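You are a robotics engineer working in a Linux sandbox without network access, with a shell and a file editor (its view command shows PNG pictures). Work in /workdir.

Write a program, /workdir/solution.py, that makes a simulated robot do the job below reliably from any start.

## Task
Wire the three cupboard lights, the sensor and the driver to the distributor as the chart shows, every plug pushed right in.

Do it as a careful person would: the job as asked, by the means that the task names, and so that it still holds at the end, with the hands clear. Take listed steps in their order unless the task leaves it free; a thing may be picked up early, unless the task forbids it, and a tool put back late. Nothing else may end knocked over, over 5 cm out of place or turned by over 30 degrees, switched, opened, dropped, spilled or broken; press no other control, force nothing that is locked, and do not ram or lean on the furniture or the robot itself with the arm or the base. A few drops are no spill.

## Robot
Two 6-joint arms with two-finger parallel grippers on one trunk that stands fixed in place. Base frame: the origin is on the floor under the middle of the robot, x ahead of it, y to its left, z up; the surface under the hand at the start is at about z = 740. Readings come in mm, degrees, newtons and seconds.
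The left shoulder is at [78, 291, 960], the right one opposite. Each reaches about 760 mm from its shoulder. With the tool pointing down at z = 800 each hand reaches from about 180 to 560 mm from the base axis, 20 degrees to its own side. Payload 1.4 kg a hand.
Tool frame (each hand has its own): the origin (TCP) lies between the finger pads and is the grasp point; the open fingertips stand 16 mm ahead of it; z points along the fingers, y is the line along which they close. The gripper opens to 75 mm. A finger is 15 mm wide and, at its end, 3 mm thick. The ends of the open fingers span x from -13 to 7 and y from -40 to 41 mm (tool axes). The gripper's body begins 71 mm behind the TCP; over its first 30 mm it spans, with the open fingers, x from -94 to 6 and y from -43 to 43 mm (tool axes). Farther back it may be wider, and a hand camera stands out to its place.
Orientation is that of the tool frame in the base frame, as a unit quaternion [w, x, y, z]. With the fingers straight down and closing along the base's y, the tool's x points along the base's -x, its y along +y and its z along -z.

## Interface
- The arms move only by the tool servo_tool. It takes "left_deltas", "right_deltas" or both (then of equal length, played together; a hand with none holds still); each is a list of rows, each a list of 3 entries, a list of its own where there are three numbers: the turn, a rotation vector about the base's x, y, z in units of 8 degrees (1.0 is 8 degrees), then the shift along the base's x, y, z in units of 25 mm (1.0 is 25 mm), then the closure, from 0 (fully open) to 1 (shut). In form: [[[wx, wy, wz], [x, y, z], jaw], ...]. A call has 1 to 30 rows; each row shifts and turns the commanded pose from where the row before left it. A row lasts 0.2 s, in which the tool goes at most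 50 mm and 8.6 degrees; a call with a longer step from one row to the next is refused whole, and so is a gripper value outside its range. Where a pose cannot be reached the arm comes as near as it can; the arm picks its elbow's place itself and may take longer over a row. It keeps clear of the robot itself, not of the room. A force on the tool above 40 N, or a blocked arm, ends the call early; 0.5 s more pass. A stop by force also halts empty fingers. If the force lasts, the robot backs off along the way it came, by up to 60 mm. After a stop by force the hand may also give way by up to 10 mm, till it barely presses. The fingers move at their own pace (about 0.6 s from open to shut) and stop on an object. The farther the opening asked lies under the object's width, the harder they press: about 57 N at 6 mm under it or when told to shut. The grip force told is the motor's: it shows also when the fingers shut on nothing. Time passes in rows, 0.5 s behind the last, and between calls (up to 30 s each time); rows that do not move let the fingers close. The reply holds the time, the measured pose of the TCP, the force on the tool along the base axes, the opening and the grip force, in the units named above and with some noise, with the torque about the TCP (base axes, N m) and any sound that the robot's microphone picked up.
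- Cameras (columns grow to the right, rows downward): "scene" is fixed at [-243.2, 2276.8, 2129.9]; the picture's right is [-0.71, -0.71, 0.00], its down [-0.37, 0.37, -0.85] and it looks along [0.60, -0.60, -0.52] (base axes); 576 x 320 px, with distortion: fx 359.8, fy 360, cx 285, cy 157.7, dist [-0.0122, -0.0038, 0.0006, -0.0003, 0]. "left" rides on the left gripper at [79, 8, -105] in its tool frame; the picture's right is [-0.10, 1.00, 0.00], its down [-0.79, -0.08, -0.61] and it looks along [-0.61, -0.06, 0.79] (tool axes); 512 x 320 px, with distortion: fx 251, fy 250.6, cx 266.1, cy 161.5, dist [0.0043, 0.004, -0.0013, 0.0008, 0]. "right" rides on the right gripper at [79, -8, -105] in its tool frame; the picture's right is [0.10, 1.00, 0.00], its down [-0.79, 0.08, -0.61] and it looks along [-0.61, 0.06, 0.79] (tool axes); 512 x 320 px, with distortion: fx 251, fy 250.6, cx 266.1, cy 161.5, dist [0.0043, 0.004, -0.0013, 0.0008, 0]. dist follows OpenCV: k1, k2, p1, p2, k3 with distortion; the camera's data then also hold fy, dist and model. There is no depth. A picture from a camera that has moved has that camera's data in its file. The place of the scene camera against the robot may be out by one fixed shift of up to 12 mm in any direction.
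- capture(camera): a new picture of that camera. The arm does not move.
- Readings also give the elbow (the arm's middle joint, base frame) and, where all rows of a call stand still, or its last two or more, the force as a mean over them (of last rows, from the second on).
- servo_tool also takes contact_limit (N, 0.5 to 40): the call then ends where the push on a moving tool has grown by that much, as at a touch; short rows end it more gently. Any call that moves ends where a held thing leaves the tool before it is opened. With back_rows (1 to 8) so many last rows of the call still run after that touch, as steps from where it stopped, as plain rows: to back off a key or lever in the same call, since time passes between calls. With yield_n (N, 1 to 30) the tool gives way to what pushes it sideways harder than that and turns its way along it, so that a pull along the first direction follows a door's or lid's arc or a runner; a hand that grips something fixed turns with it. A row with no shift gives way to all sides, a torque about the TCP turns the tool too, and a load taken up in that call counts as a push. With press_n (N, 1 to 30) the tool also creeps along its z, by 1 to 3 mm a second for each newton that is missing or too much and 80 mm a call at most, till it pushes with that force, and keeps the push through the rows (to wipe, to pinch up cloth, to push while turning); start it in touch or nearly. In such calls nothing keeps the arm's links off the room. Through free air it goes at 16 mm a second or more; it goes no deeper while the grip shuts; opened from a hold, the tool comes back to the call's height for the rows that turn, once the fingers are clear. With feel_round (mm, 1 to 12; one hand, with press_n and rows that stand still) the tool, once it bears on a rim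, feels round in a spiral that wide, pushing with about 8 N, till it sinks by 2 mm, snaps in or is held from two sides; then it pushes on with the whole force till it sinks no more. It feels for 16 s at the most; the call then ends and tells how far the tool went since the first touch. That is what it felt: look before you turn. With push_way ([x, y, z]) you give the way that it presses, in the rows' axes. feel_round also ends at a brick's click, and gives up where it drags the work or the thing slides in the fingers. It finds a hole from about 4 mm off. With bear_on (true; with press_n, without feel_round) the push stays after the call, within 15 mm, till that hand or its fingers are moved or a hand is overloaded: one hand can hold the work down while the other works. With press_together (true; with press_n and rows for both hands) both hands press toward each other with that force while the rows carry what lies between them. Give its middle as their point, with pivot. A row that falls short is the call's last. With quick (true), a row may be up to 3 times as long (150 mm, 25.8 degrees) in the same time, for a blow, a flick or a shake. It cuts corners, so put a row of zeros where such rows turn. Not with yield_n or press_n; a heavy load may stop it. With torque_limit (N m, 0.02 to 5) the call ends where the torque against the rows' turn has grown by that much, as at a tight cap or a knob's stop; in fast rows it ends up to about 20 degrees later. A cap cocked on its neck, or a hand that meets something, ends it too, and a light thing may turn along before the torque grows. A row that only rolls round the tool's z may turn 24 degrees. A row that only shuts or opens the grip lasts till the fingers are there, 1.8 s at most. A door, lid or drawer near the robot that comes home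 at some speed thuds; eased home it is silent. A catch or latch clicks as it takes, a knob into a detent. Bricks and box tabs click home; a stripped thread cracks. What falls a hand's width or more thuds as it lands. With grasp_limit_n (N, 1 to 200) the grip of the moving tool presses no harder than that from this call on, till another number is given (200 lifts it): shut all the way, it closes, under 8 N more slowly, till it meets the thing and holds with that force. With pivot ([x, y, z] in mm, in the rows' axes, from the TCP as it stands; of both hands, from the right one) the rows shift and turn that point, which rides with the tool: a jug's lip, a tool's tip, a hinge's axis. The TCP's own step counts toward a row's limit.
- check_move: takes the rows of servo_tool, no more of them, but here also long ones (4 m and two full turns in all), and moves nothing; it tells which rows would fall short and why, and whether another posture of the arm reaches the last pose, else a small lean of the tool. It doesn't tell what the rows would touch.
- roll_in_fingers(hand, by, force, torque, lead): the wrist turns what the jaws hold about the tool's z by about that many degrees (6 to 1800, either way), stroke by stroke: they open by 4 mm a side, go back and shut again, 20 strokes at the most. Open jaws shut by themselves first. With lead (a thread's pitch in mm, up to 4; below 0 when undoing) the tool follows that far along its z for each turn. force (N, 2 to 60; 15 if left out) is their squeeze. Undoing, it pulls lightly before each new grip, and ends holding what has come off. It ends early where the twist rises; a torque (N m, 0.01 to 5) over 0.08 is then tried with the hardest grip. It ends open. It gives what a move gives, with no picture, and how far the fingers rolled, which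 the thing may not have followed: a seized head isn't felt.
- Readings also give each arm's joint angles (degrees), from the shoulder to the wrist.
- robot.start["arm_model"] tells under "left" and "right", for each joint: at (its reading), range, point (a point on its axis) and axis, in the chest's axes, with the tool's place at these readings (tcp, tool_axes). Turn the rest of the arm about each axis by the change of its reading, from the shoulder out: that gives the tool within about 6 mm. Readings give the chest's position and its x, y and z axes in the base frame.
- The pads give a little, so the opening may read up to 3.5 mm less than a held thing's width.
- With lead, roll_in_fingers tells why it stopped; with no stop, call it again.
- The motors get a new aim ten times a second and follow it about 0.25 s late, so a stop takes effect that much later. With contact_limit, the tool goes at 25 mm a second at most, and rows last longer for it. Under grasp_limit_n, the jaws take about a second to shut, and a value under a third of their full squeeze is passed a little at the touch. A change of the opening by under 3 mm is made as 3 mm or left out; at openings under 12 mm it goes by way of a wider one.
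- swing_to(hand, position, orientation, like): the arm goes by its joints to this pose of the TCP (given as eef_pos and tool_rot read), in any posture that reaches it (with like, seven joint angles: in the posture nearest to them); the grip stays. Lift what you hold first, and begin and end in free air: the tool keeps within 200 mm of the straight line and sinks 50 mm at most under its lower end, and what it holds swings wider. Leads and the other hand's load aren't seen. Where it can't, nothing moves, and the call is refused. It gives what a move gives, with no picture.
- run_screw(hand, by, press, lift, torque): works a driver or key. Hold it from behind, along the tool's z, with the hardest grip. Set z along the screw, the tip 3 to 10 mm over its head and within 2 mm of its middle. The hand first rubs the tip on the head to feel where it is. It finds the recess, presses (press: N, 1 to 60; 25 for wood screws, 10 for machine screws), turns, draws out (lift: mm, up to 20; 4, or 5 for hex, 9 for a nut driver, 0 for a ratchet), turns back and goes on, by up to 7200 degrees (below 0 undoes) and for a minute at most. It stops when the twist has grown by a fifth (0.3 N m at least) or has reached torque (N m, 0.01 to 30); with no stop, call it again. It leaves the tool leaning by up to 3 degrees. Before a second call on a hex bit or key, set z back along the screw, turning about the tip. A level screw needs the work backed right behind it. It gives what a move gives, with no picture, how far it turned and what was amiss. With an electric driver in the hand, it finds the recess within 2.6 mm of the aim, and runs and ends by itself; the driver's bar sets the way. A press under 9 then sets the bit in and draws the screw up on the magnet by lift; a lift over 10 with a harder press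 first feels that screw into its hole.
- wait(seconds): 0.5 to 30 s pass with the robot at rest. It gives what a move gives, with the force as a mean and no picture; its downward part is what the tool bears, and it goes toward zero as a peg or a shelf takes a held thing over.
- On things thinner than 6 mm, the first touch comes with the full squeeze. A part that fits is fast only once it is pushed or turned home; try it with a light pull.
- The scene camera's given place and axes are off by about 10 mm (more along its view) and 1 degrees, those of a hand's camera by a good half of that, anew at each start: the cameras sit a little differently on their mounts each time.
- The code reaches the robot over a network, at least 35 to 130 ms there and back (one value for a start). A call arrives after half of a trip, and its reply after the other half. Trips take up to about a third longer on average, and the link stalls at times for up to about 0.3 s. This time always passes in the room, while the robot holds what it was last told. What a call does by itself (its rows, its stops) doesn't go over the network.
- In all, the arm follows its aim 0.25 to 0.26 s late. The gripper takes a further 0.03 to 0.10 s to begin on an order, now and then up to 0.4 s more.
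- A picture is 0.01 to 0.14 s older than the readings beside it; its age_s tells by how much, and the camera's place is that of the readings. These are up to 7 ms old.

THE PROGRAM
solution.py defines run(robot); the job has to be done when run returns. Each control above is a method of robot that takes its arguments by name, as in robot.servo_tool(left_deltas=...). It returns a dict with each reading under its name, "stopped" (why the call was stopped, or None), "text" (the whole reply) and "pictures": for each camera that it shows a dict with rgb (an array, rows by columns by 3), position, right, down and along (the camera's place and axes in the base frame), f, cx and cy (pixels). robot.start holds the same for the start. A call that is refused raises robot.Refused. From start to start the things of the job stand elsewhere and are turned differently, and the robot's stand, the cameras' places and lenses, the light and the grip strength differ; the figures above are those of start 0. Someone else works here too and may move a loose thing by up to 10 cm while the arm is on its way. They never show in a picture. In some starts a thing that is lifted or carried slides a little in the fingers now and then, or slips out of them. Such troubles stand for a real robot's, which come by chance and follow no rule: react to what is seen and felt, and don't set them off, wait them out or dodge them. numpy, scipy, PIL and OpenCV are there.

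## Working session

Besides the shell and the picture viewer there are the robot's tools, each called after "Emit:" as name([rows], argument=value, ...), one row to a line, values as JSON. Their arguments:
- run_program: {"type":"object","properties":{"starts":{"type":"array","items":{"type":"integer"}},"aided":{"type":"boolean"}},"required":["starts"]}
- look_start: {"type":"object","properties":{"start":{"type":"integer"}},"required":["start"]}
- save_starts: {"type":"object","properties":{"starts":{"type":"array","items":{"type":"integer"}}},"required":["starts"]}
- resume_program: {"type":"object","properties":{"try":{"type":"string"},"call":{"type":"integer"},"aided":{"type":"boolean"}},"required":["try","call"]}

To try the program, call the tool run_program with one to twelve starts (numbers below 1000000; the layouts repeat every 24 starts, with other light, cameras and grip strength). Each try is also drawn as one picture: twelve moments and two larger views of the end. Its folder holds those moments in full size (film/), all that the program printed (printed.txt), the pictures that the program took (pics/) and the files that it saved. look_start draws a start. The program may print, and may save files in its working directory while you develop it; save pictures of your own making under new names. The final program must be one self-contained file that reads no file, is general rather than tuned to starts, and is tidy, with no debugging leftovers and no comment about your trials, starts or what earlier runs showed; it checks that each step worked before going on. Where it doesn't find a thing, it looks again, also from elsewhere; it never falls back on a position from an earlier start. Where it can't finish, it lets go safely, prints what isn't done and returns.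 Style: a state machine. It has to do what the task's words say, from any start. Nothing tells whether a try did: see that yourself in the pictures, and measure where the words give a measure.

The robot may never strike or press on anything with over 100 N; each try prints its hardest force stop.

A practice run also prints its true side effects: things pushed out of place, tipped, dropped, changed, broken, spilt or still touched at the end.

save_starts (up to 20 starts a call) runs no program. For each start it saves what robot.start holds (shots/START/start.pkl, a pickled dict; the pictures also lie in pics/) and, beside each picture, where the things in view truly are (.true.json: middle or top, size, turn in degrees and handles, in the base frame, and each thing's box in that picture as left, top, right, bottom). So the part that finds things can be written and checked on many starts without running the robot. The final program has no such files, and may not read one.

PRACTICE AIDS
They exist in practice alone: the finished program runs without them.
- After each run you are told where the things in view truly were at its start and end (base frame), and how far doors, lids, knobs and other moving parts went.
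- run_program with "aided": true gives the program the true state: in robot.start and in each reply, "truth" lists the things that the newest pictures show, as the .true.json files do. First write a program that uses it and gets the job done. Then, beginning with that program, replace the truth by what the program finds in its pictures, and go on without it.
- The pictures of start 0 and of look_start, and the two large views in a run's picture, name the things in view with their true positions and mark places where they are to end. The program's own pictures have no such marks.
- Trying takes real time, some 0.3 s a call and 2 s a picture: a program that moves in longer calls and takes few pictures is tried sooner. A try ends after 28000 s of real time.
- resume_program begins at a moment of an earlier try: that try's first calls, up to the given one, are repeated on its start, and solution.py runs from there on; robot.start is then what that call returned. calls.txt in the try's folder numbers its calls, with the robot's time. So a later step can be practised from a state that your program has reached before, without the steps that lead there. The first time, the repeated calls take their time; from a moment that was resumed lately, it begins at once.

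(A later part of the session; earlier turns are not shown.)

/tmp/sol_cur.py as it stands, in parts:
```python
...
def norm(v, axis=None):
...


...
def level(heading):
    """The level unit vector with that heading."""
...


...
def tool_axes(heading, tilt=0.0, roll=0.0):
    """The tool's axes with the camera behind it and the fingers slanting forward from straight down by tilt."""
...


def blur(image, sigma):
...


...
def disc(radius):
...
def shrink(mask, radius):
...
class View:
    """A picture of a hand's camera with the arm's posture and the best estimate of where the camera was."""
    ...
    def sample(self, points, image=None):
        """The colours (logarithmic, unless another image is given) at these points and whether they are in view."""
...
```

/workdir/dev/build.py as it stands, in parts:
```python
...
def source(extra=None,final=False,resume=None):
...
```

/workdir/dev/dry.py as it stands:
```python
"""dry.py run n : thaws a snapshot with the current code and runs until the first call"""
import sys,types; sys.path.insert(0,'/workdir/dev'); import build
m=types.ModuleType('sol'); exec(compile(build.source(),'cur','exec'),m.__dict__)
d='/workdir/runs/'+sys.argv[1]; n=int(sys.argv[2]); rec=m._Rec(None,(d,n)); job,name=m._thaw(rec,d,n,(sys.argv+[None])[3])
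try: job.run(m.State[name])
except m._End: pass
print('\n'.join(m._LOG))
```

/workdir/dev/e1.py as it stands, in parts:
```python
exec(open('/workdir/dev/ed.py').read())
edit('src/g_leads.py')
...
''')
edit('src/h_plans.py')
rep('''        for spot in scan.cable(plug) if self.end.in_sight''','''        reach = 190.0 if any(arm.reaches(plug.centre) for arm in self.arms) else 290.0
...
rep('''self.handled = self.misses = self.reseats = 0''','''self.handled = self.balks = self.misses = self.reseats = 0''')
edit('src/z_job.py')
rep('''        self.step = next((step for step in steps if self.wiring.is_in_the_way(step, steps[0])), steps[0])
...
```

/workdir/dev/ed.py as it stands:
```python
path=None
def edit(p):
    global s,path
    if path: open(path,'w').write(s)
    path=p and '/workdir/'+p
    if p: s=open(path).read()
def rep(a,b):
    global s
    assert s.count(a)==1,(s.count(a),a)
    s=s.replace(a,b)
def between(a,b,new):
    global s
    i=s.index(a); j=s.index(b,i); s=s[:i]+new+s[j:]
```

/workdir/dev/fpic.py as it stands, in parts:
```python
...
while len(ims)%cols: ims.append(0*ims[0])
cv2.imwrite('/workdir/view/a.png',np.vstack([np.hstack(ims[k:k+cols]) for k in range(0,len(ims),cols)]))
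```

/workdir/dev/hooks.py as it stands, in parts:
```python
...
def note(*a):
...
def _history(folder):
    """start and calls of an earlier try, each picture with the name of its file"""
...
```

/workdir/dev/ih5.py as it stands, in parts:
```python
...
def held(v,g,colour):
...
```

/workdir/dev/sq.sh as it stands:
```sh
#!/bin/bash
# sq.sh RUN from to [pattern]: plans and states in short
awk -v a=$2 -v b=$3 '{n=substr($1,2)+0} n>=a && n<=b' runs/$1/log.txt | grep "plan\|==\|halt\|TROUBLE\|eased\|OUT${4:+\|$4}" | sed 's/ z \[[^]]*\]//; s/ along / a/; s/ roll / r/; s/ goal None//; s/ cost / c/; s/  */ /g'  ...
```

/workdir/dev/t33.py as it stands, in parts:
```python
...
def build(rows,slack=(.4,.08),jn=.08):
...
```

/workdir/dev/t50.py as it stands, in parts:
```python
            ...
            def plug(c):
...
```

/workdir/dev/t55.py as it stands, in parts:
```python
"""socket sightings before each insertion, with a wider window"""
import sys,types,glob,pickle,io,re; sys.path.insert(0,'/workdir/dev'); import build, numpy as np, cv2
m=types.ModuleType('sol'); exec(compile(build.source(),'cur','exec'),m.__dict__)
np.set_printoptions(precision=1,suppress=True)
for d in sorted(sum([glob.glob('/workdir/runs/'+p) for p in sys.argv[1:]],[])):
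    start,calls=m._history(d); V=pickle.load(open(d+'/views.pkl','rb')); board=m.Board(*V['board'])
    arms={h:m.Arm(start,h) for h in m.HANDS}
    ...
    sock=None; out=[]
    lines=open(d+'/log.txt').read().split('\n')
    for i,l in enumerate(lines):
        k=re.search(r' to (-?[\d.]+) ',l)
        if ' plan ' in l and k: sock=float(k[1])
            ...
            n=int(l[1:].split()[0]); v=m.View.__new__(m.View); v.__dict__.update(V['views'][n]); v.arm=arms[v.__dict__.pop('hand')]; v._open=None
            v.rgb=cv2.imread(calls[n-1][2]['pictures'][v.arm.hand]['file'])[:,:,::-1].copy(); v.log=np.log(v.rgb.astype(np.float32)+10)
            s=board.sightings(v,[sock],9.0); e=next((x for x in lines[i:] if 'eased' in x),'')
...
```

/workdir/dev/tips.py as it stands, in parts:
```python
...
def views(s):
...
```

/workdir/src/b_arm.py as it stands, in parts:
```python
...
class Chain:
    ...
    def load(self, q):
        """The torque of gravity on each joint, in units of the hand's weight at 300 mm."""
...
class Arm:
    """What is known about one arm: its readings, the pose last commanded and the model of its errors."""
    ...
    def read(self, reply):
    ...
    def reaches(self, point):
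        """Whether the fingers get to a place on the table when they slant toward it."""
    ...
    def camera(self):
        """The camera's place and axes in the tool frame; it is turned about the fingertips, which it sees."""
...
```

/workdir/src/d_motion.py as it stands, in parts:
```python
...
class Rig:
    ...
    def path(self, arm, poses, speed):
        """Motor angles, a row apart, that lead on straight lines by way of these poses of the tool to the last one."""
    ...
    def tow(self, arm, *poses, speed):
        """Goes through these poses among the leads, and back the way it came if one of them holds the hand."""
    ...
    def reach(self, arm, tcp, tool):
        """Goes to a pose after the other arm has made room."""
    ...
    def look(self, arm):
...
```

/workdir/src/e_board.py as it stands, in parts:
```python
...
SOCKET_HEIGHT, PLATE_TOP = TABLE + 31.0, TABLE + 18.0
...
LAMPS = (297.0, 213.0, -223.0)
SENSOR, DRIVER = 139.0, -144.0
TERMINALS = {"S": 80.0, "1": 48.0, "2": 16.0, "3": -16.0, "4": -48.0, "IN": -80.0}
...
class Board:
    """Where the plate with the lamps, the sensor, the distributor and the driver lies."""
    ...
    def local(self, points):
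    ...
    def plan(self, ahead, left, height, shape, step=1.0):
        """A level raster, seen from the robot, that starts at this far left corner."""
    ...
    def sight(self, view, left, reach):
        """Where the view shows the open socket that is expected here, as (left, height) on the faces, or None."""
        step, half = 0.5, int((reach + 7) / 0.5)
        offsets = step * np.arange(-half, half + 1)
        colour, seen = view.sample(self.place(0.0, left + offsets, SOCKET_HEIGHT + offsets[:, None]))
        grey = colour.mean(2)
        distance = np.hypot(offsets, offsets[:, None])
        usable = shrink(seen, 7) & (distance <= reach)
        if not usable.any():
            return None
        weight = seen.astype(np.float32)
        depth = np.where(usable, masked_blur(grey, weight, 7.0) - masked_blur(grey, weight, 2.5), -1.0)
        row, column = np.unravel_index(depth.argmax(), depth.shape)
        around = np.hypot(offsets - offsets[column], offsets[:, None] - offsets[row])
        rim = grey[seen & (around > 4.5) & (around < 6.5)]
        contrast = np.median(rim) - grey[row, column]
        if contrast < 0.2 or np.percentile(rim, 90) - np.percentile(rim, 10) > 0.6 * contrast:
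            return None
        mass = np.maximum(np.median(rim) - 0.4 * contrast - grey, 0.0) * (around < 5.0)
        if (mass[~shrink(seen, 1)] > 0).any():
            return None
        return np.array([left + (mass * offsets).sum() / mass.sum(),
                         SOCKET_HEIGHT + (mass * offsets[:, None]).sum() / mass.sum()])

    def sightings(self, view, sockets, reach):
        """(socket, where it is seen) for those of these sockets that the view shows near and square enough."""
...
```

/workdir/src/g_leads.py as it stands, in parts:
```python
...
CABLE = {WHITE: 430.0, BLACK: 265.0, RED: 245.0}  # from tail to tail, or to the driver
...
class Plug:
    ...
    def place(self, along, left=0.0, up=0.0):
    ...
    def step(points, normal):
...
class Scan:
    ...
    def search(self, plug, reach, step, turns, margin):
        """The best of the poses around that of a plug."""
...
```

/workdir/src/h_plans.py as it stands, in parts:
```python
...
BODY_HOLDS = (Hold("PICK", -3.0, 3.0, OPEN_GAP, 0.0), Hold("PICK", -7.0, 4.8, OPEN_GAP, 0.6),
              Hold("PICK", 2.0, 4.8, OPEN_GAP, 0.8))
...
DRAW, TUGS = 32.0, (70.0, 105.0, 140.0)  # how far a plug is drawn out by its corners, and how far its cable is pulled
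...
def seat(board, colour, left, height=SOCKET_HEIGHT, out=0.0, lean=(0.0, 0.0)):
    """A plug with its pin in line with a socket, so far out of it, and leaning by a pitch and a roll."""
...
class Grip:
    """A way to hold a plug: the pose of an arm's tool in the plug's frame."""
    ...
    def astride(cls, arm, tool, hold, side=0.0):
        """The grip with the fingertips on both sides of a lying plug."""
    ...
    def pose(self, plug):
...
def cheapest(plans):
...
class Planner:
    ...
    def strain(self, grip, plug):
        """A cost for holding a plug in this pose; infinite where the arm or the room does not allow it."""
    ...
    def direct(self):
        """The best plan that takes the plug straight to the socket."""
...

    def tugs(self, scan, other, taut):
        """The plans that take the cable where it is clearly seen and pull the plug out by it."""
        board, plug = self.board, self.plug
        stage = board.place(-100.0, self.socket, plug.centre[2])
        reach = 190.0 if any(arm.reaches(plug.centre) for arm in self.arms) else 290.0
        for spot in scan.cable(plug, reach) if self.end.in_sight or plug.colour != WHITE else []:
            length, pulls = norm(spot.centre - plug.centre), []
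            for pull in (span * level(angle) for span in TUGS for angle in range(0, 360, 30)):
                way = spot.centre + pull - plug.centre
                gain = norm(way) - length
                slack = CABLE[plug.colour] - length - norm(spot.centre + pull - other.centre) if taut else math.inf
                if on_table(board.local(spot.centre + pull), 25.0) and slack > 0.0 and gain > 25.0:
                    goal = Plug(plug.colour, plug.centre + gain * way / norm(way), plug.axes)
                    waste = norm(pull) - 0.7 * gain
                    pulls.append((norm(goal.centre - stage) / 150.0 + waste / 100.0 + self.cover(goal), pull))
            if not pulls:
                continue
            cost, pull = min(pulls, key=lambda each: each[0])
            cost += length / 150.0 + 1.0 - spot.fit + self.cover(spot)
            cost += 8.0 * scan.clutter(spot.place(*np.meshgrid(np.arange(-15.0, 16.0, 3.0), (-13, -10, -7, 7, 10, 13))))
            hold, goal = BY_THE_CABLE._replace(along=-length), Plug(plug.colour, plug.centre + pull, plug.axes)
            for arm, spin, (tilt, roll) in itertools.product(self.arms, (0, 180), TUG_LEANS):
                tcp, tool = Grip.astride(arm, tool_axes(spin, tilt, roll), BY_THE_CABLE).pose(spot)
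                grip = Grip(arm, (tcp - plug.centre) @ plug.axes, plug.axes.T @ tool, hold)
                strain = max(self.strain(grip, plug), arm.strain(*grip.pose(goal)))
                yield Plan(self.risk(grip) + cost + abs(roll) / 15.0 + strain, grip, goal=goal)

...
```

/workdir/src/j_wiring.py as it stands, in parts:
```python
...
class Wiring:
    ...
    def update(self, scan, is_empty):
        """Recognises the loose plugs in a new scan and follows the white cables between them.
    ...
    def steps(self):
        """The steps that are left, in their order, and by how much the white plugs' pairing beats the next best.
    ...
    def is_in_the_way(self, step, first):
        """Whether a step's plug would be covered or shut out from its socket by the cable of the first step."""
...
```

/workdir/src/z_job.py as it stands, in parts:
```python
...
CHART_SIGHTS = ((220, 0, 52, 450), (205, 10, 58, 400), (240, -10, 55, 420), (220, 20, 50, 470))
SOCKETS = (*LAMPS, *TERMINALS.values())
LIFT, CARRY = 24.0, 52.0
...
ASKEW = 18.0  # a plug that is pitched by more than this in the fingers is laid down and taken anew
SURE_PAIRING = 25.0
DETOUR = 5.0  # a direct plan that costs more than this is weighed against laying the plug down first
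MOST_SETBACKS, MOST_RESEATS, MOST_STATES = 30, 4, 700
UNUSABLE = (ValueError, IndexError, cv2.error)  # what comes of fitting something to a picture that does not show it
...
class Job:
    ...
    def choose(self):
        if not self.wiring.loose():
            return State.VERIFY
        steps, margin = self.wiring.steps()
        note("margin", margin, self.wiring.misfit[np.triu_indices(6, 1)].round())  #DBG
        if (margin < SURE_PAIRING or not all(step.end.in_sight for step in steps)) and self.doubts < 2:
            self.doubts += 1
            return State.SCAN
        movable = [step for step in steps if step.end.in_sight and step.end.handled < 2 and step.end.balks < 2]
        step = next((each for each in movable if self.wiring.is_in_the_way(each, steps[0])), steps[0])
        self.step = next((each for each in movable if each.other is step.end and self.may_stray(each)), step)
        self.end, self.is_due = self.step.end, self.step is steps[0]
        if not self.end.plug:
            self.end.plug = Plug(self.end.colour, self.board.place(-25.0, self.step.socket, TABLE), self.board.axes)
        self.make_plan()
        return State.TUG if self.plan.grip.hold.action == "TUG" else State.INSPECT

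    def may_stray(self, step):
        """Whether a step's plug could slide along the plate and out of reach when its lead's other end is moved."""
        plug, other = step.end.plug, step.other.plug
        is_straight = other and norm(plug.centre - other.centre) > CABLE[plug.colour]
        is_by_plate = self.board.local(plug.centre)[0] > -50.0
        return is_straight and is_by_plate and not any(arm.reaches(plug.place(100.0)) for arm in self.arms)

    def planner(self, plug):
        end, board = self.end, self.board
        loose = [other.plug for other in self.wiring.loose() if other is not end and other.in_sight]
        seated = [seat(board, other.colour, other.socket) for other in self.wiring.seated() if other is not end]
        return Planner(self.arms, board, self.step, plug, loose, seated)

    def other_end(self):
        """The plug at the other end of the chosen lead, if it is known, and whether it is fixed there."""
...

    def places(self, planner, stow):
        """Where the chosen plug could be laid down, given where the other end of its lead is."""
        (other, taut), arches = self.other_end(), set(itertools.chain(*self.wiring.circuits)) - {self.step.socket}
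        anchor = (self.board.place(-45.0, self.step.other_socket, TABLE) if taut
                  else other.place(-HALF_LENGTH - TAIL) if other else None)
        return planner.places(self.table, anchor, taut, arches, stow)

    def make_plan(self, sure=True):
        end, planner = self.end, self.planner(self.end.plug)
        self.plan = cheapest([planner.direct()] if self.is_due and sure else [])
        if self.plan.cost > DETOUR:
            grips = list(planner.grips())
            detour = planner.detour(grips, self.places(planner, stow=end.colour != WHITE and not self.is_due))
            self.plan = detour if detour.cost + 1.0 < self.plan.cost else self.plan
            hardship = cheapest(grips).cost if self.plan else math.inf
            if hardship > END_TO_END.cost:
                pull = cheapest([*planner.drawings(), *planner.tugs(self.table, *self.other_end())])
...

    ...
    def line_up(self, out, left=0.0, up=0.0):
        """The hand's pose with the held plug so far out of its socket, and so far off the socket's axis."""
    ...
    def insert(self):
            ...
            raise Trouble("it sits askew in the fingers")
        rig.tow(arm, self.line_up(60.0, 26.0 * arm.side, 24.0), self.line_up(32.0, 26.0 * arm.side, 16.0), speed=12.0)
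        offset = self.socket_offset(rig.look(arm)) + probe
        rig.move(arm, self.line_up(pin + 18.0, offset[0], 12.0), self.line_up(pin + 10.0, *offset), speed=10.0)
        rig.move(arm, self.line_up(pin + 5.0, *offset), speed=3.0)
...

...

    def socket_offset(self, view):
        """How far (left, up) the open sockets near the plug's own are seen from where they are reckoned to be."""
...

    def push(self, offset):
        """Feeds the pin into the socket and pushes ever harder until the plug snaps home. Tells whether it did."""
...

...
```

```bash
cd /workdir && sed -n 95,213p src/a_geometry.py; grep -n "hand_margin" src/*.py
```

```text
def disc(radius):
    return cv2.getStructuringElement(cv2.MORPH_ELLIPSE, (2 * radius + 1, 2 * radius + 1))


def grow(mask, radius):
    return cv2.dilate(mask.astype(np.uint8), disc(radius)) > 0


def shrink(mask, radius):
    return cv2.erode(mask.astype(np.uint8), disc(radius)) > 0


def lookup(image, u, v):
    """Bilinear samples of an image at any number of places."""
    shape, count = np.shape(u), np.size(u)
    padded = np.zeros((2, -(-count // 1024) * 1024), np.float32)
    padded[0, :count], padded[1, :count] = np.ravel(u), np.ravel(v)
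    values = cv2.remap(image, *padded.reshape(2, -1, 1024), cv2.INTER_LINEAR, borderMode=cv2.BORDER_REPLICATE)
    return values.reshape((-1,) + image.shape[2:])[:count].reshape(shape + image.shape[2:])


class Grid:
    """A raster on a plane: cell [row, column] lies at origin + step * (row * down + column * right)."""

    def __init__(self, origin, down, right, shape, step=1.0):
        self.origin, self.down, self.right = vec(origin), vec(down), vec(right)
        self.shape, self.step = shape, step

    def place(self, row, column):
        return self.origin + self.step * (np.multiply.outer(row, self.down) + np.multiply.outer(column, self.right))

    def points(self):
        return self.place(*np.indices(self.shape))

    def cell(self, points):
        offset = (points - self.origin) / self.step
        return offset @ self.down, offset @ self.right


# The finger as (z, front x, thickness) in the tool frame, from its end to the gripper's body.
FINGER = ((16.0, -5.5, 2.5), (-12.0, -31.0, 7.5), (-36.0, -53.0, 16.0), (-52.0, -80.0, 22.0), (-62.0, -94.0, 22.0))
FINGER_BACK = 6.5
FINGERTIP = np.array([FINGER_BACK, 0.0, FINGER[0][0]])


def finger_slices(gap):
    """The corners of the convex pieces of both fingers and of the gripper's body, in the tool frame."""
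    pieces = [np.array([(x, side * (gap / 2 + y), z) for z, front, thick in pair
                        for x in (front, FINGER_BACK) for y in (0.0, thick)])
              for side in (-1, 1) for pair in zip(FINGER, FINGER[1:])]
    half = max(45.0, gap / 2 + 22.0)
    return pieces + [np.array(list(itertools.product((-94.0, 7.0), (-half, half), (-57.0, -80.0))))]


class View:
    """A picture of a hand's camera with the arm's posture and the best estimate of where the camera was."""

    def __init__(self, picture, arm):
        self.arm, self.gap, self.posture = arm, arm.gap, arm.posture()
        self.rgb = np.ascontiguousarray(picture["rgb"])
        self.log = np.log(self.rgb.astype(np.float32) + 10.0)
        self.lens = np.array([[picture["f"], 0, picture["cx"]], [0, picture.get("fy", picture["f"]), picture["cy"]],
                              [0, 0, 1.0]])
        self.dist = vec(picture.get("dist", np.zeros(5)))
        self.slack = np.zeros(6)
        self.update()

    def update(self):
        """Places the tool and the camera by the arm's model and this picture's own correction."""
        tcp, axes = self.arm.true_pose(self.posture)
        eye, lens_axes = self.arm.camera()
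        spin = turn(self.slack[3:])
        self.tool = spin @ axes
        self.eye, self.axes = tcp + axes @ eye + self.slack[:3], self.tool @ lens_axes
        self.tcp = self.eye - self.tool @ eye
        self._open = None

    def project(self, points):
        local = (points - self.eye) @ self.axes
        depth = np.maximum(local[..., 2], 1.0)
        x, y = np.clip(local[..., 0] / depth, -3, 3), np.clip(local[..., 1] / depth, -3, 3)
        k1, k2, p1, p2, k3 = self.dist
        r2 = np.minimum(x * x + y * y, 2.0)
        radial = 1 + r2 * (k1 + r2 * (k2 + r2 * k3))
        u = self.lens[0, 0] * (x * radial + 2 * p1 * x * y + p2 * (r2 + 2 * x * x)) + self.lens[0, 2]
        v = self.lens[1, 1] * (y * radial + p1 * (r2 + 2 * y * y) + 2 * p2 * x * y) + self.lens[1, 2]
        return np.where(local[..., 2] > 1.0, u, -1e3), v

    def undistort(self, pixels):
        return cv2.undistortPoints(np.reshape(pixels, (-1, 1, 2)).astype(float), self.lens, self.dist).reshape(-1, 2)

    def on_plane(self, pixels, point, normal=UP):
        """Where the rays through these pixels meet a plane."""
        flat = self.undistort(pixels)
        rays = np.c_[flat, np.ones(len(flat))] @ self.axes.T
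        return self.eye + rays * (((point - self.eye) @ normal) / (rays @ normal))[:, None]

    def hand_mask(self):
        mask = np.zeros(self.rgb.shape[:2], np.uint8)
        for piece in finger_slices(self.gap):
            corners = np.column_stack(self.project(self.tcp + piece @ self.tool.T))
            cv2.fillConvexPoly(mask, cv2.convexHull(np.round(corners * 8).astype(np.int32)), 1, shift=3)
        return mask

    def open_mask(self):
        """1 where the picture shows the room and 0 on the hand itself and at the rim."""
        if self._open is None:
            self._open = (~grow(self.hand_mask(), self.arm.hand_margin)).astype(np.float32)
            self._open[[0, -1]] = self._open[:, [0, 1, -1]] = 0.0
        return self._open

    def sample(self, points, image=None):
        """The colours (logarithmic, unless another image is given) at these points and whether they are in view."""
        u, v = self.project(points)
        return lookup(self.log if image is None else image, u, v), lookup(self.open_mask(), u, v) > 0.99


def greenness(log_rgb):
    return log_rgb[..., 1] - 0.5 * (log_rgb[..., 0] + log_rgb[..., 2])
src/a_geometry.py:202:            self._open = (~grow(self.hand_mask(), self.arm.hand_margin)).astype(np.float32)
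src/b_arm.py:87:        self.hand_margin = 22
src/c_calibration.py:38:    arm.eye, arm.hand_margin = eye, 4
```

```bash
cd /workdir && cat > dev/t56.py <<'E'
"""crops of the own socket in the look before insertion, with the hand mask's edge; rectified on the face"""
import sys,types,glob,pickle,io,re; sys.path.insert(0,'/workdir/dev'); import build, numpy as np, cv2
m=types.ModuleType('sol'); exec(compile(build.source(),'cur','exec'),m.__dict__)
ims=[]
for d in sorted(sum([glob.glob('/workdir/runs/'+p) for p in sys.argv[1:]],[])):
    start,calls=m._history(d); V=pickle.load(open(d+'/views.pkl','rb')); board=m.Board(*V['board'])
    arms={h:m.Arm(start,h) for h in m.HANDS}
    for h in arms: arms[h].__dict__.update(V['arms'][h])
    lines=open(d+'/log.txt').read().split('\n')
    for i,l in enumerate(lines):
        k=re.search(r' to (-?[\d.]+) ',l)
        if ' plan ' in l and k: sock=float(k[1])
        if 'offsets' in l and abs(sock)>100:
            n=int(l[1:].split()[0]); v=m.View.__new__(m.View); v.__dict__.update(V['views'][n]); v.arm=arms[v.__dict__.pop('hand')]; v._open=None
            v.rgb=cv2.imread(calls[n-1][2]['pictures'][v.arm.hand]['file'])[:,:,::-1].copy(); v.log=np.log(v.rgb.astype(np.float32)+10)
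            o=np.arange(-20,20.1,0.25); c,seen=v.sample(board.place(0.0,sock-o,m.SOCKET_HEIGHT-o[:,None]),v.rgb.astype(np.float32))
            c=np.uint8(255*np.clip(c/np.percentile(c,99),0,1)**0.8)[:,:,::-1].copy(); c[seen^m.shrink(seen,1)]=(0,0,255); cv2.drawMarker(c,(80,80),(0,255,0),cv2.MARKER_CROSS,10,1)
            e=next((x for x in lines[i:] if 'eased' in x),''); cv2.putText(c,f"{d[-3:]} {n} {sock:.0f} {'+' if 'snap' in e else '-'}",(2,12),0,0.42,(0,255,255),1); ims.append(c)
cols=9
while len(ims)%cols: ims.append(0*ims[0])
cv2.imwrite('/workdir/view/a.png',np.vstack([np.hstack(ims[k:k+cols]) for k in range(0,len(ims),cols)]))
E
python3 dev/t56.py '040_*' '033_start22*'
```

```text
(no output)
```

View /workdir/view/a.png

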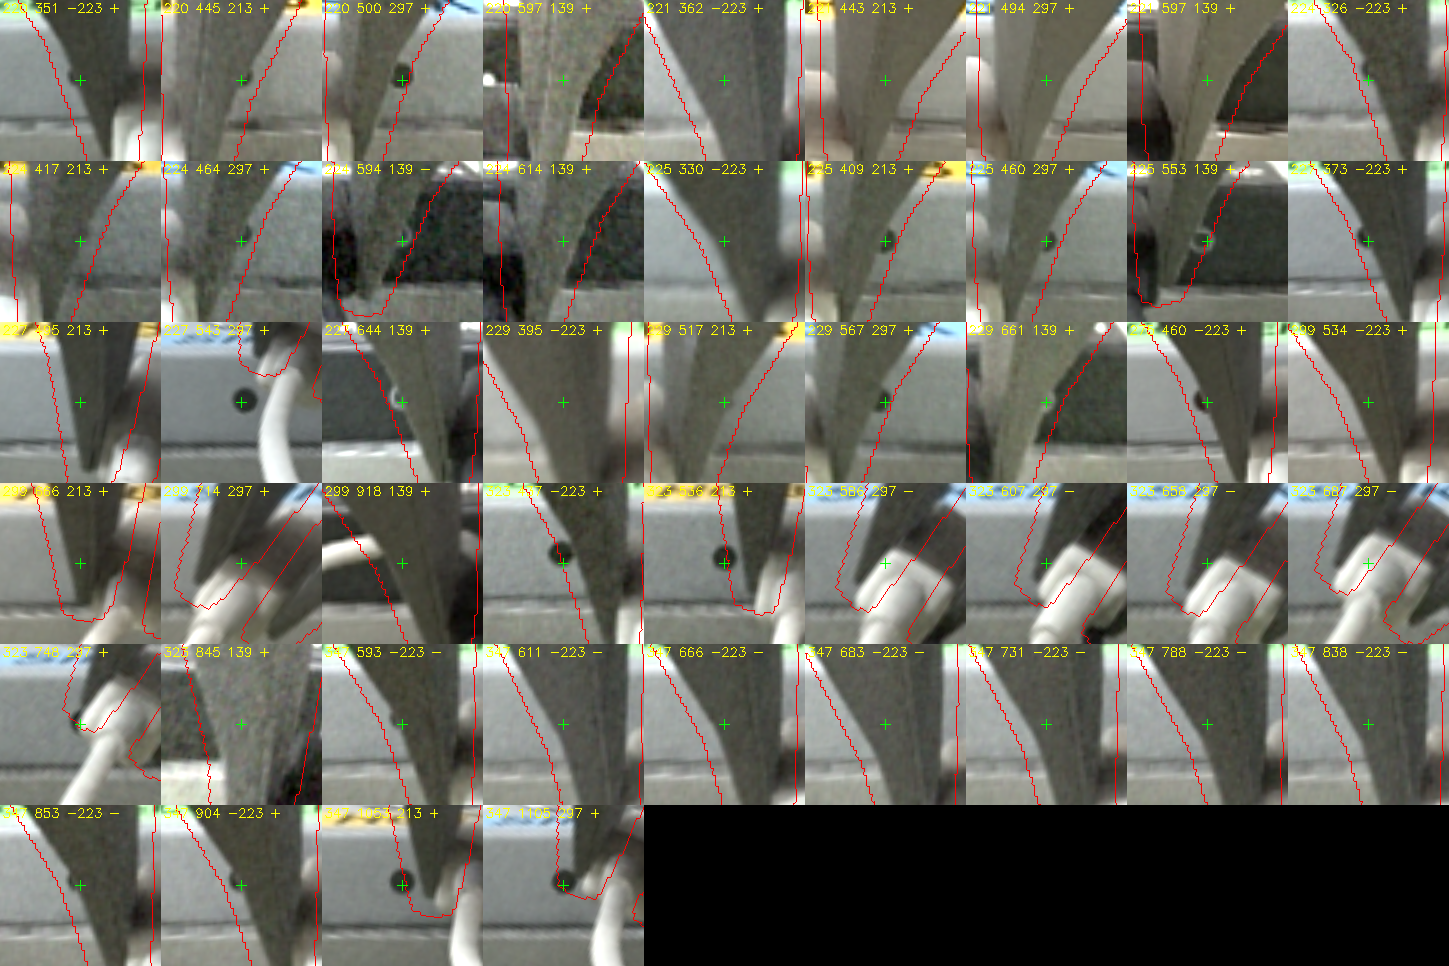

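```bash
cd /workdir && cat > dev/t57.py <<'E'
"""sighting the sensor's socket in survey views"""
import sys,types,glob,pickle,io,re; sys.path.insert(0,'/workdir/dev'); import build, numpy as np, cv2
m=types.ModuleType('sol'); exec(compile(build.source(),'cur','exec'),m.__dict__)
np.set_printoptions(precision=1,suppress=True); ims=[]; err=[]; tot=0
for d in sorted(sum([glob.glob('/workdir/runs/'+p) for p in sys.argv[1:]],[])):
    start,calls=m._history(d); V=pickle.load(open(d+'/views.pkl','rb')); board=m.Board(*V['board'])
    arms={h:m.Arm(start,h) for h in m.HANDS}
    for h in arms: arms[h].__dict__.update(V['arms'][h])
    k=0
    for n in V['views']:
        if n>330: break
        v=m.View.__new__(m.View); v.__dict__.update(V['views'][n]); v.arm=arms[v.__dict__.pop('hand')]; v._open=None
        eye=board.local(v.eye); r=m.norm(eye-[0,m.SENSOR,m.SOCKET_HEIGHT])
        if not (0.55*r<-eye[0]<200 and r<225): continue
        v.rgb=cv2.imread(calls[n-1][2]['pictures'][v.arm.hand]['file'])[:,:,::-1].copy(); v.log=np.log(v.rgb.astype(np.float32)+10)
        o=np.arange(-12,12.1,0.25); c,seen=v.sample(board.place(0.0,m.SENSOR-o,m.SOCKET_HEIGHT-o[:,None]),v.rgb.astype(np.float32))
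        if not seen[20:-20,20:-20].all(): continue
        s=board.sight(v,m.SENSOR,4.0); tot+=1
        nb=[(x-[l,m.SOCKET_HEIGHT]) for l,x in board.sightings(v,[80.0,213.0],4.0)]
        if s is not None and nb: err.append(s-[m.SENSOR,m.SOCKET_HEIGHT]-np.mean(nb,0))
        k+=1
        if k>2: continue
        c=np.uint8(255*np.clip(c/np.percentile(c,99),0,1)**0.8)[:,:,::-1].copy()
        if s is not None: cv2.drawMarker(c,(int(48.5-4*(s[0]-m.SENSOR)),int(48.5-4*(s[1]-m.SOCKET_HEIGHT))),(0,255,0),cv2.MARKER_CROSS,6,1)
        cv2.putText(c,f"{d[-3:]} {n}",(2,10),0,0.35,(0,255,255),1); ims.append(c)
print(tot,len(err),np.mean(err,0) if err else 0,np.std(err,0) if err else 0,np.abs(err).max(0) if err else 0)
cols=14
while len(ims)%cols: ims.append(0*ims[0])
cv2.imwrite('/workdir/view/a.png',np.vstack([np.hstack(ims[k:k+cols]) for k in range(0,len(ims),cols)]))
E
python3 - <<'E'
exec(open('/workdir/dev/ed.py').read())
edit('src/e_board.py')
rep('''        grey = colour.mean(2)
        distance''','''        grey = colour.mean(2)
        if left == SENSOR:  # a light ring on a black face, where the others are dark spots on a light one
            grey = -cv2.morphologyEx(blur(grey, 0.7), cv2.MORPH_CLOSE, disc(5))
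        distance''')
edit(None)
E
python3 dev/t57.py '040_*' '033_*' '032_*'
```

```text
33 32 [-0.1  0.1] [0.2 0.1] [0.7 0.3]
```

View /workdir/view/a.png

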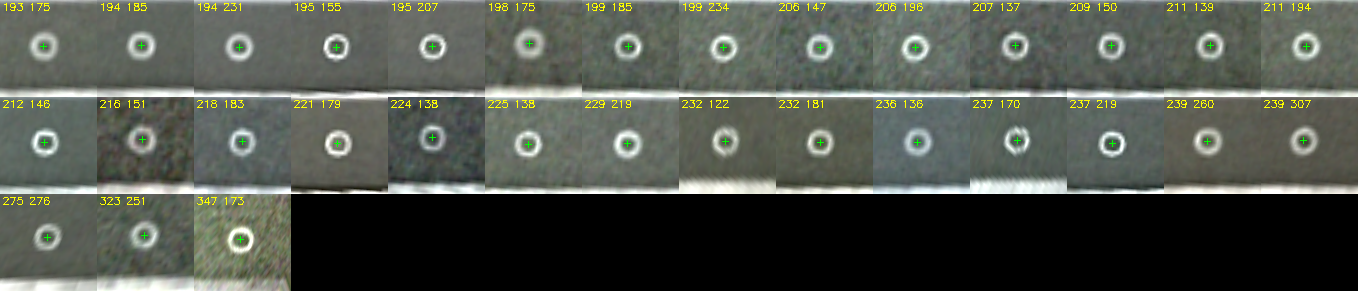

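```bash
cd /workdir && cat > dev/t58.py <<'E'
"""clearance (mm on the face) of the own socket from the hand's mask for look poses"""
import sys,types,pickle; sys.path.insert(0,'/workdir/dev'); import build, numpy as np, cv2
m=types.ModuleType('sol'); exec(compile(build.source(),'cur','exec'),m.__dict__)
d='/workdir/runs/033_start229'
start,calls=m._history(d); V=pickle.load(open(d+'/views.pkl','rb')); board=m.Board(*V['board'])
arm=m.Arm(start,'right'); arm.__dict__.update(V['arms']['right'])
n=next(n for n in V['views'] if V['views'][n]['hand']=='right')
v=m.View.__new__(m.View); v.__dict__.update(V['views'][n]); v.arm=arm; v.rgb=np.zeros((320,512,3),np.uint8); v.log=np.float32(v.rgb); v.gap=12.0
o=np.arange(-25,25.1,0.5)
for out,up in ((32,16),(32,24),(22,16),(45,24)):
  for tilt in (10,26,42):
    row=[]
    for left in (-50,-44,-38,-32,-26,26,32,38,44,50):
        g=m.Grip.astride(arm,m.tool_axes(0.0,tilt),m.BODY_HOLDS[0])
        v.tcp,v.tool=g.pose(m.seat(board,'white',left,m.SOCKET_HEIGHT+up,out)); e,a=arm.camera(); v.eye,v.axes=v.tcp+v.tool@e,v.tool@a; v._open=None
        seen=v.sample(board.place(0.0,o,m.SOCKET_HEIGHT+o[:,None]))[1]
        row.append(round(float(np.hypot(o,o[:,None])[~seen].min(initial=25))))
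    e=board.local(v.eye); print(out,up,tilt,row,'square',round(-e[0]/m.norm(e-[0,0,m.SOCKET_HEIGHT]),2))
E
python3 dev/t58.py
```

```text
32 16 10 [9, 3, 0, 0, 0, 2, 8, 13, 18, 24] square 0.77
32 16 26 [17, 12, 7, 1, 0, 9, 15, 20, 25, 25] square 0.87
32 16 42 [25, 19, 14, 8, 3, 13, 19, 25, 25, 25] square 0.95
32 24 10 [12, 6, 1, 0, 0, 5, 11, 16, 22, 25] square 0.75
32 24 26 [20, 15, 10, 4, 0, 11, 16, 22, 25, 25] square 0.86
32 24 42 [25, 23, 17, 12, 7, 15, 21, 25, 25, 25] square 0.94
22 16 10 [15, 10, 4, 0, 0, 6, 11, 17, 22, 25] square 0.74
22 16 26 [22, 16, 11, 5, 0, 10, 16, 22, 25, 25] square 0.86
22 16 42 [25, 22, 17, 11, 6, 14, 20, 25, 25, 25] square 0.94
45 24 10 [4, 0, 0, 0, 0, 0, 6, 11, 16, 22] square 0.77
45 24 26 [15, 10, 4, 0, 0, 9, 15, 20, 25, 25] square 0.87
45 24 42 [24, 19, 14, 8, 3, 14, 20, 25, 25, 25] square 0.94
```

```bash
cd /workdir && python3 - <<'E'
exec(open('/workdir/dev/ed.py').read())
edit('src/h_plans.py')
rep('''    def tugs(self, scan, other, taut):
        """The plans that take the cable where it is clearly seen and pull the plug out by it."""''','''    def tugs(self, scan, other, taut, ways=range(0, 360, 30)):
        """The plans that take the cable where it is clearly seen and pull the plug out by it, one of these ways."""''')
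rep('''(span * level(angle) for span in TUGS for angle in range(0, 360, 30))''','''(span * level(board.heading + angle) for span in TUGS for angle in ways)''')
edit('src/z_job.py')
rep('''SOCKETS = (*LAMPS, *TERMINALS.values())''','''SOCKETS = (*LAMPS, SENSOR, *TERMINALS.values())''')
rep('''        step = next((each for each in movable if self.wiring.is_in_the_way(each, steps[0])), steps[0])
        self.step = next((each for each in movable if each.other is step.end and self.may_stray(each)), step)
''','''        self.step = next((step for step in movable if self.wiring.is_in_the_way(step, steps[0])), steps[0])
''')
between('    def may_stray(self, step):','    def planner(self, plug):','')
rep('''    def places(self, planner, stow):''','''    def needs_bow(self):
        """Whether the lead lies so straight along the plate that it would push its other plug out of reach."""
        plug, (other, taut) = self.end.plug, self.other_end()
        if taut or not other or norm(plug.centre - other.centre) < CABLE[plug.colour]:
            return False
        is_by_plate = all(self.board.local(each.centre)[0] > BY_PLATE for each in (plug, other))
        return is_by_plate and not any(arm.reaches(other.place(100.0)) for arm in self.arms)

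    def places(self, planner, stow):''')
rep('''        self.plan = cheapest([planner.direct()] if self.is_due and sure else [])
        if self.plan.cost > DETOUR:
''','''        bow = self.needs_bow() and cheapest(planner.tugs(self.table, *self.other_end(), ways=[180.0]))
        self.plan = bow or cheapest([planner.direct()] if self.is_due and sure else [])
        if self.plan.cost > DETOUR and not bow:
''')
rep('''SURE_PAIRING = 25.0
''','''SURE_PAIRING = 25.0
BY_PLATE = -45.0
''')
rep('''        rig.tow(arm, self.line_up(60.0, 26.0 * arm.side, 24.0), self.line_up(32.0, 26.0 * arm.side, 16.0), speed=12.0)
        offset = self.socket_offset(rig.look(arm)) + probe
''','''        offset = self.sight_socket() + probe
''')
between('    def socket_offset(self, view):','    def push(self, offset):','''    def sight_socket(self):
        """Looks past the fingers at the socket and its open neighbours. Returns how far (left, up) they are off."""
        arm, socket, filled = self.held.arm, self.step.socket, [end.socket for end in self.wiring.ends]
        near, sightings = [left for left in SOCKETS if left not in filled and abs(left - socket) < 100.0], []
        for aside in (-38.0 * arm.side, 52.0 * arm.side):
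            way = self.line_up(60.0, aside, 24.0), self.line_up(32.0, aside, 20.0)
            if socket not in dict(sightings) and arm.strain(*way[1]) < math.inf:
                self.rig.tow(arm, *way, speed=12.0)
                sightings += self.board.sightings(self.rig.look(arm), near, 6.0)
                note("offsets", [(left, (seen - [left, SOCKET_HEIGHT]).round(1)) for left, seen in sightings])  #DBG
        weights = [1.0 / (1.0 + abs(left - socket) / 30.0) for left, _ in sightings]
        return sum((weight * (seen - [left, SOCKET_HEIGHT]) for weight, (left, seen) in zip(weights, sightings)),
                   np.zeros(2)) / (0.15 + sum(weights))

''')
edit(None)
E
python3 dev/dry.py 040_start275 115 CHOOSE | cut -c1-400; python3 dev/dry.py 040_start347 108 CHOOSE | cut -c1-400; grep -n "plan" runs/040_start299/log.txt | head -3 | cut -c1-120;  grep -n "plan" runs/040_start323/log.txt | head -3 | cut -c1-120; dev/sq.sh 033_start227 80 330 | grep -v eased | cut -c1-170
```

```text
[115 189s] == CHOOSE
[115 189s] margin 77.043519826865 [61. 12. 61. 61. 61. 61. 15. 61. 61. 61. 61. 61. 61. 61. 31.]
[115 189s]    cable [([-14.0, -1.0], -136, 0.9), ([-16.0, 23.0], -136, 0.9), ([-17.0, -25.0], -146, 0.8), ([-20.0, -49.0], -136, 0.8), ([-24.0, 70.0], -126, 0.7), ([-19.0, -73.0], -136, 0.7), ([-17.0, 47.0], -126, 0.6)]
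[115 189s] plan white [ -21. -114.] -135 to 48.0 right cost 7.5 z [-0.41957063  0.19512379 -0.88650279] rev TUG along -41 roll 0.0 goal ([-91.0, -114.0], -135)
[115 189s] == TUG
[108 175s] == CHOOSE
[108 175s] margin 78.8328050845322 [61. 61. 61. 16. 61. 15. 61. 61. 61. 61. 61. 61. 61. 28. 61.]
[108 175s]    cable [([-15.0, -2.0], -136, 0.9), ([-17.0, 22.0], -136, 0.9), ([-18.0, 46.0], -126, 0.8), ([-24.0, 69.0], -126, 0.8), ([-20.0, -73.0], -136, 0.8), ([-17.0, -26.0], -146, 0.8), ([-20.0, -49.0], -136, 0.8)]
[108 175s] plan white [ -21. -114.] -135 to 48.0 right cost 7.4 z [-0.42039476  0.1933418  -0.88650279] rev TUG along -41 roll 0.0 goal ([-91.0, -114.0], -135)
[108 175s] == TUG
32:[80 119s] plan black [-70.  -6.] -136 to 80.0 right cost 2.9 z [-0.17  0.   -0.98] rev PICK along -3 roll 0.0 goal ([
35:[83 127s] plan black [-68.  -8.] -136 to 80.0 right cost 2.9 z [-0.17  0.   -0.98] rev PICK along -3 roll 0.0 goal ([
49:[106 175s] plan white [-28. 360.] 45 to 213.0 right cost 6.6 z [ 0.66 -0.13 -0.74]  TUG along -161 roll 0.0 goal ([-6
30:[82 118s] plan black [-70.  -7.] -136 to 80.0 right cost 3.0 z [-0.17  0.   -0.98] rev PICK along -3 roll 0.0 goal ([
33:[85 128s] plan black [-70.  -6.] -135 to 80.0 right cost 3.1 z [-0.17  0.   -0.98] rev PICK along -3 roll 0.0 goal ([
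47:[109 177s] plan white [-28. 359.] 46 to 213.0 right cost 6.5 z [ 0.65 -0.15 -0.74]  TUG along -160 roll 0.0 goal ([-6
[82 121s] == CHOOSE
[82 121s] plan black [-70. -6.] -138 to 80.0 right c3.0 rev PICK a-3 r0.0 goal ([-56.0, 110.0], -58) > INSPECT
[85 132s] plan black [-69. -5.] -136 to 80.0 right c3.0 rev PICK a-3 r0.0 goal ([-56.0, 110.0], -56) > PICK > LAY > SCAN > CHOOSE
[111 182s] plan white [ -20. -114.] -135 to 48.0 right c9.9 rev PICK a-3 r0.0 goal ([-128.0, -126.0], -100) > INSPECT
[114 194s] plan white [ -20. -111.] -135 to 48.0 right c9.0 rev PICK a-3 r0.0 goal ([-128.0, -124.0], -100) > PICK > LAY > CHOOSE
[125 220s] plan white [-127. -125.] -100 to 48.0 right c0.5 PICK a-3 r0 > INSPECT
[127 228s] plan white [-130. -134.] -120 to 48.0 right c1.8 PICK a-3 r0 > PICK > GAUGE > INSERT
[166 299s] plan white [ -88. -151.] -135 to -16.0 right c3.9 rev PICK a-3 r0.0 goal ([-116.0, -164.0], -100) > INSPECT
[169 310s] plan white [ -89. -149.] -135 to -16.0 right c3.7 rev PICK a-3 r0.0 goal ([-117.0, -162.0], -100) > PICK > LAY > CHOOSE
[179 331s] plan white [-117. -161.] -100 to -16.0 right c0.4 PICK a-3 r0 > INSPECT
[181 339s] plan white [-119. -165.] -115 to -16.0 right c0.9 PICK a-3 r0 > PICK > GAUGE > INSERT
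[223 410s] plan white [-141. 383.] 38 to -48.0 left c10.0 PICK a-3 r0.0 goal ([-203.0, 319.0], 18) > INSPECT
[227 426s] plan white [-143. 383.] 38 to -48.0 left c9.8 PICK a-3 r0.0 goal ([-204.0, 318.0], 18) > PICK > LAY > CHOOSE
[241 465s] plan white [-203. 316.] 18 to -48.0 right c1.0 PICK a-3 r0 > INSPECT
[245 476s] plan white [-201. 325.] 15 to -48.0 right c1.0 PICK a-3 r0 > PICK > GAUGE > INSERT
[290 562s] plan red [-129. -260.] 99 to -80.0 right c4.1 PICK a-3 r0.0 goal ([-56.0, -110.0], -41) > INSPECT
[290 562s] TROUBLE INSPECT the red plug is not where it was > RECOVER > SCAN > CHOOSE > SCAN > CHOOSE
[322 611s] plan red [-129. -260.] 101 to -80.0 right c6.6 rev PICK a-7 r0.0 goal ([-46.0, -110.0], 66) > INSPECT
[325 623s] plan red [-128. -261.] 101 to -80.0 right c6.6 rev PICK a-7 r0.0 goal ([-46.0, -110.0], 66) > PICK
```

```bash
cd /workdir && grep "scan white" runs/033_start227/log.txt | head -4 | cut -c1-250; grep "scan white" runs/032_start203/log.txt | head -4 | cut -c1-250; dev/sq.sh 033_start227 330 600 | grep white | cut -c1-150; python3 dev/fpic.py 039_start251 600 -170 60 260 1 3 9
```

```text
[82 121s] scan white 6 [([-195.0, -87.0], -142, 2.0, 1.5), ([-89.0, -151.0], -135, 1.9, 1.6), ([-100.0, 322.0], 46, 1.7, 1.0), ([-28.0, 360.0], 46, 1.6, 1.1), ([-142.0, 382.0], 40, 1.5, 0.9), ([-20.0, -113.0], -135, 0.9, 0.9)]
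[111 182s] scan white 6 [([-195.0, -87.0], -142, 2.0, 1.5), ([-88.0, -151.0], -135, 1.9, 1.6), ([-100.0, 322.0], 45, 1.6, 0.8), ([-142.0, 382.0], 38, 1.5, 0.8), ([-27.0, 360.0], 45, 1.5, 1.2), ([-20.0, -114.0], -135, 1.0, 1.0)]
[166 299s] scan white 5 [([-195.0, -88.0], -142, 2.0, 1.5), ([-88.0, -151.0], -135, 1.9, 1.6), ([-100.0, 322.0], 45, 1.7, 0.9), ([-142.0, 382.0], 40, 1.6, 0.9), ([-34.0, 306.0], 58, 1.6, 0.6)]
[223 410s] scan white 4 [([-195.0, -87.0], -142, 2.0, 1.5), ([-108.0, 311.0], 51, 1.7, 0.7), ([-33.0, 307.0], 58, 1.6, 0.8), ([-141.0, 383.0], 38, 1.4, 1.1)]
[82 115s] scan white 6 [([-196.0, -88.0], -142, 2.0, 1.5), ([-89.0, -151.0], -135, 1.8, 1.5), ([-101.0, 322.0], 45, 1.6, 1.0), ([-143.0, 381.0], 40, 1.6, 0.9), ([-28.0, 359.0], 46, 1.5, 1.2), ([-21.0, -114.0], -135, 0.9, 1.0)]
[109 171s] scan white 6 [([-196.0, -88.0], -142, 2.0, 1.5), ([-89.0, -152.0], -135, 1.8, 1.6), ([-100.0, 322.0], 46, 1.8, 0.7), ([-142.0, 382.0], 40, 1.6, 0.9), ([-27.0, 360.0], 46, 1.5, 1.0), ([-20.0, -114.0], -132, 1.0, 1.1)]
[176 308s] scan white 5 [([-196.0, -87.0], -143, 2.0, 1.7), ([-90.0, -151.0], -134, 1.8, 1.3), ([-100.0, 322.0], 45, 1.7, 0.8), ([-142.0, 382.0], 38, 1.6, 1.0), ([-28.0, 302.0], 56, 1.5, 0.4)]
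[234 417s] scan white 4 [([-195.0, -88.0], -142, 2.0, 1.6), ([-143.0, 382.0], 37, 1.5, 0.8), ([-108.0, 313.0], 50, 1.5, 0.6), ([-26.0, 303.0], 56, 1.3, 0.7)]
[355 677s] plan white [-171. -144.] -71 to -223.0 right c0.5 PICK a-3 r0 > INSPECT
[358 687s] plan white [-171. -144.] -75 to -223.0 right c0.4 PICK a-3 r0 > PICK > GAUGE > INSERT
[458 869s] plan white [-34. 307.] 58 to 213.0 right c9.9 PICK a-3 r0.0 goal ([-95.0, 230.0], 38) > INSPECT
[462 882s] plan white [-34. 307.] 58 to 213.0 right c9.3 PICK a-3 r0.0 goal ([-74.0, 207.0], 58) > PICK > LAY > CHOOSE
[477 914s] plan white [-71. 205.] 57 to 213.0 right c1.9 PICK a-3 r12 > INSPECT
[480 918s] plan white [-72. 215.] 76 to 213.0 right c5.3 PICK a-7 r12 > PICK > GAUGE > INSERT
[525 1007s] plan white [-108. 313.] 41 to 297.0 right c4.9 PICK a-3 r24 > INSPECT
[529 1018s] plan white [-108. 312.] 40 to 297.0 right c4.8 PICK a-3 r24 > PICK > GAUGE > INSERT
25 ['62', '67', '69', '88', '90', '92', '94', '98', '112', '114', '116', '118', '150', '152', '154', '177', '179', '181', '183', '187', '213', '215', '235', '239', '241']
```

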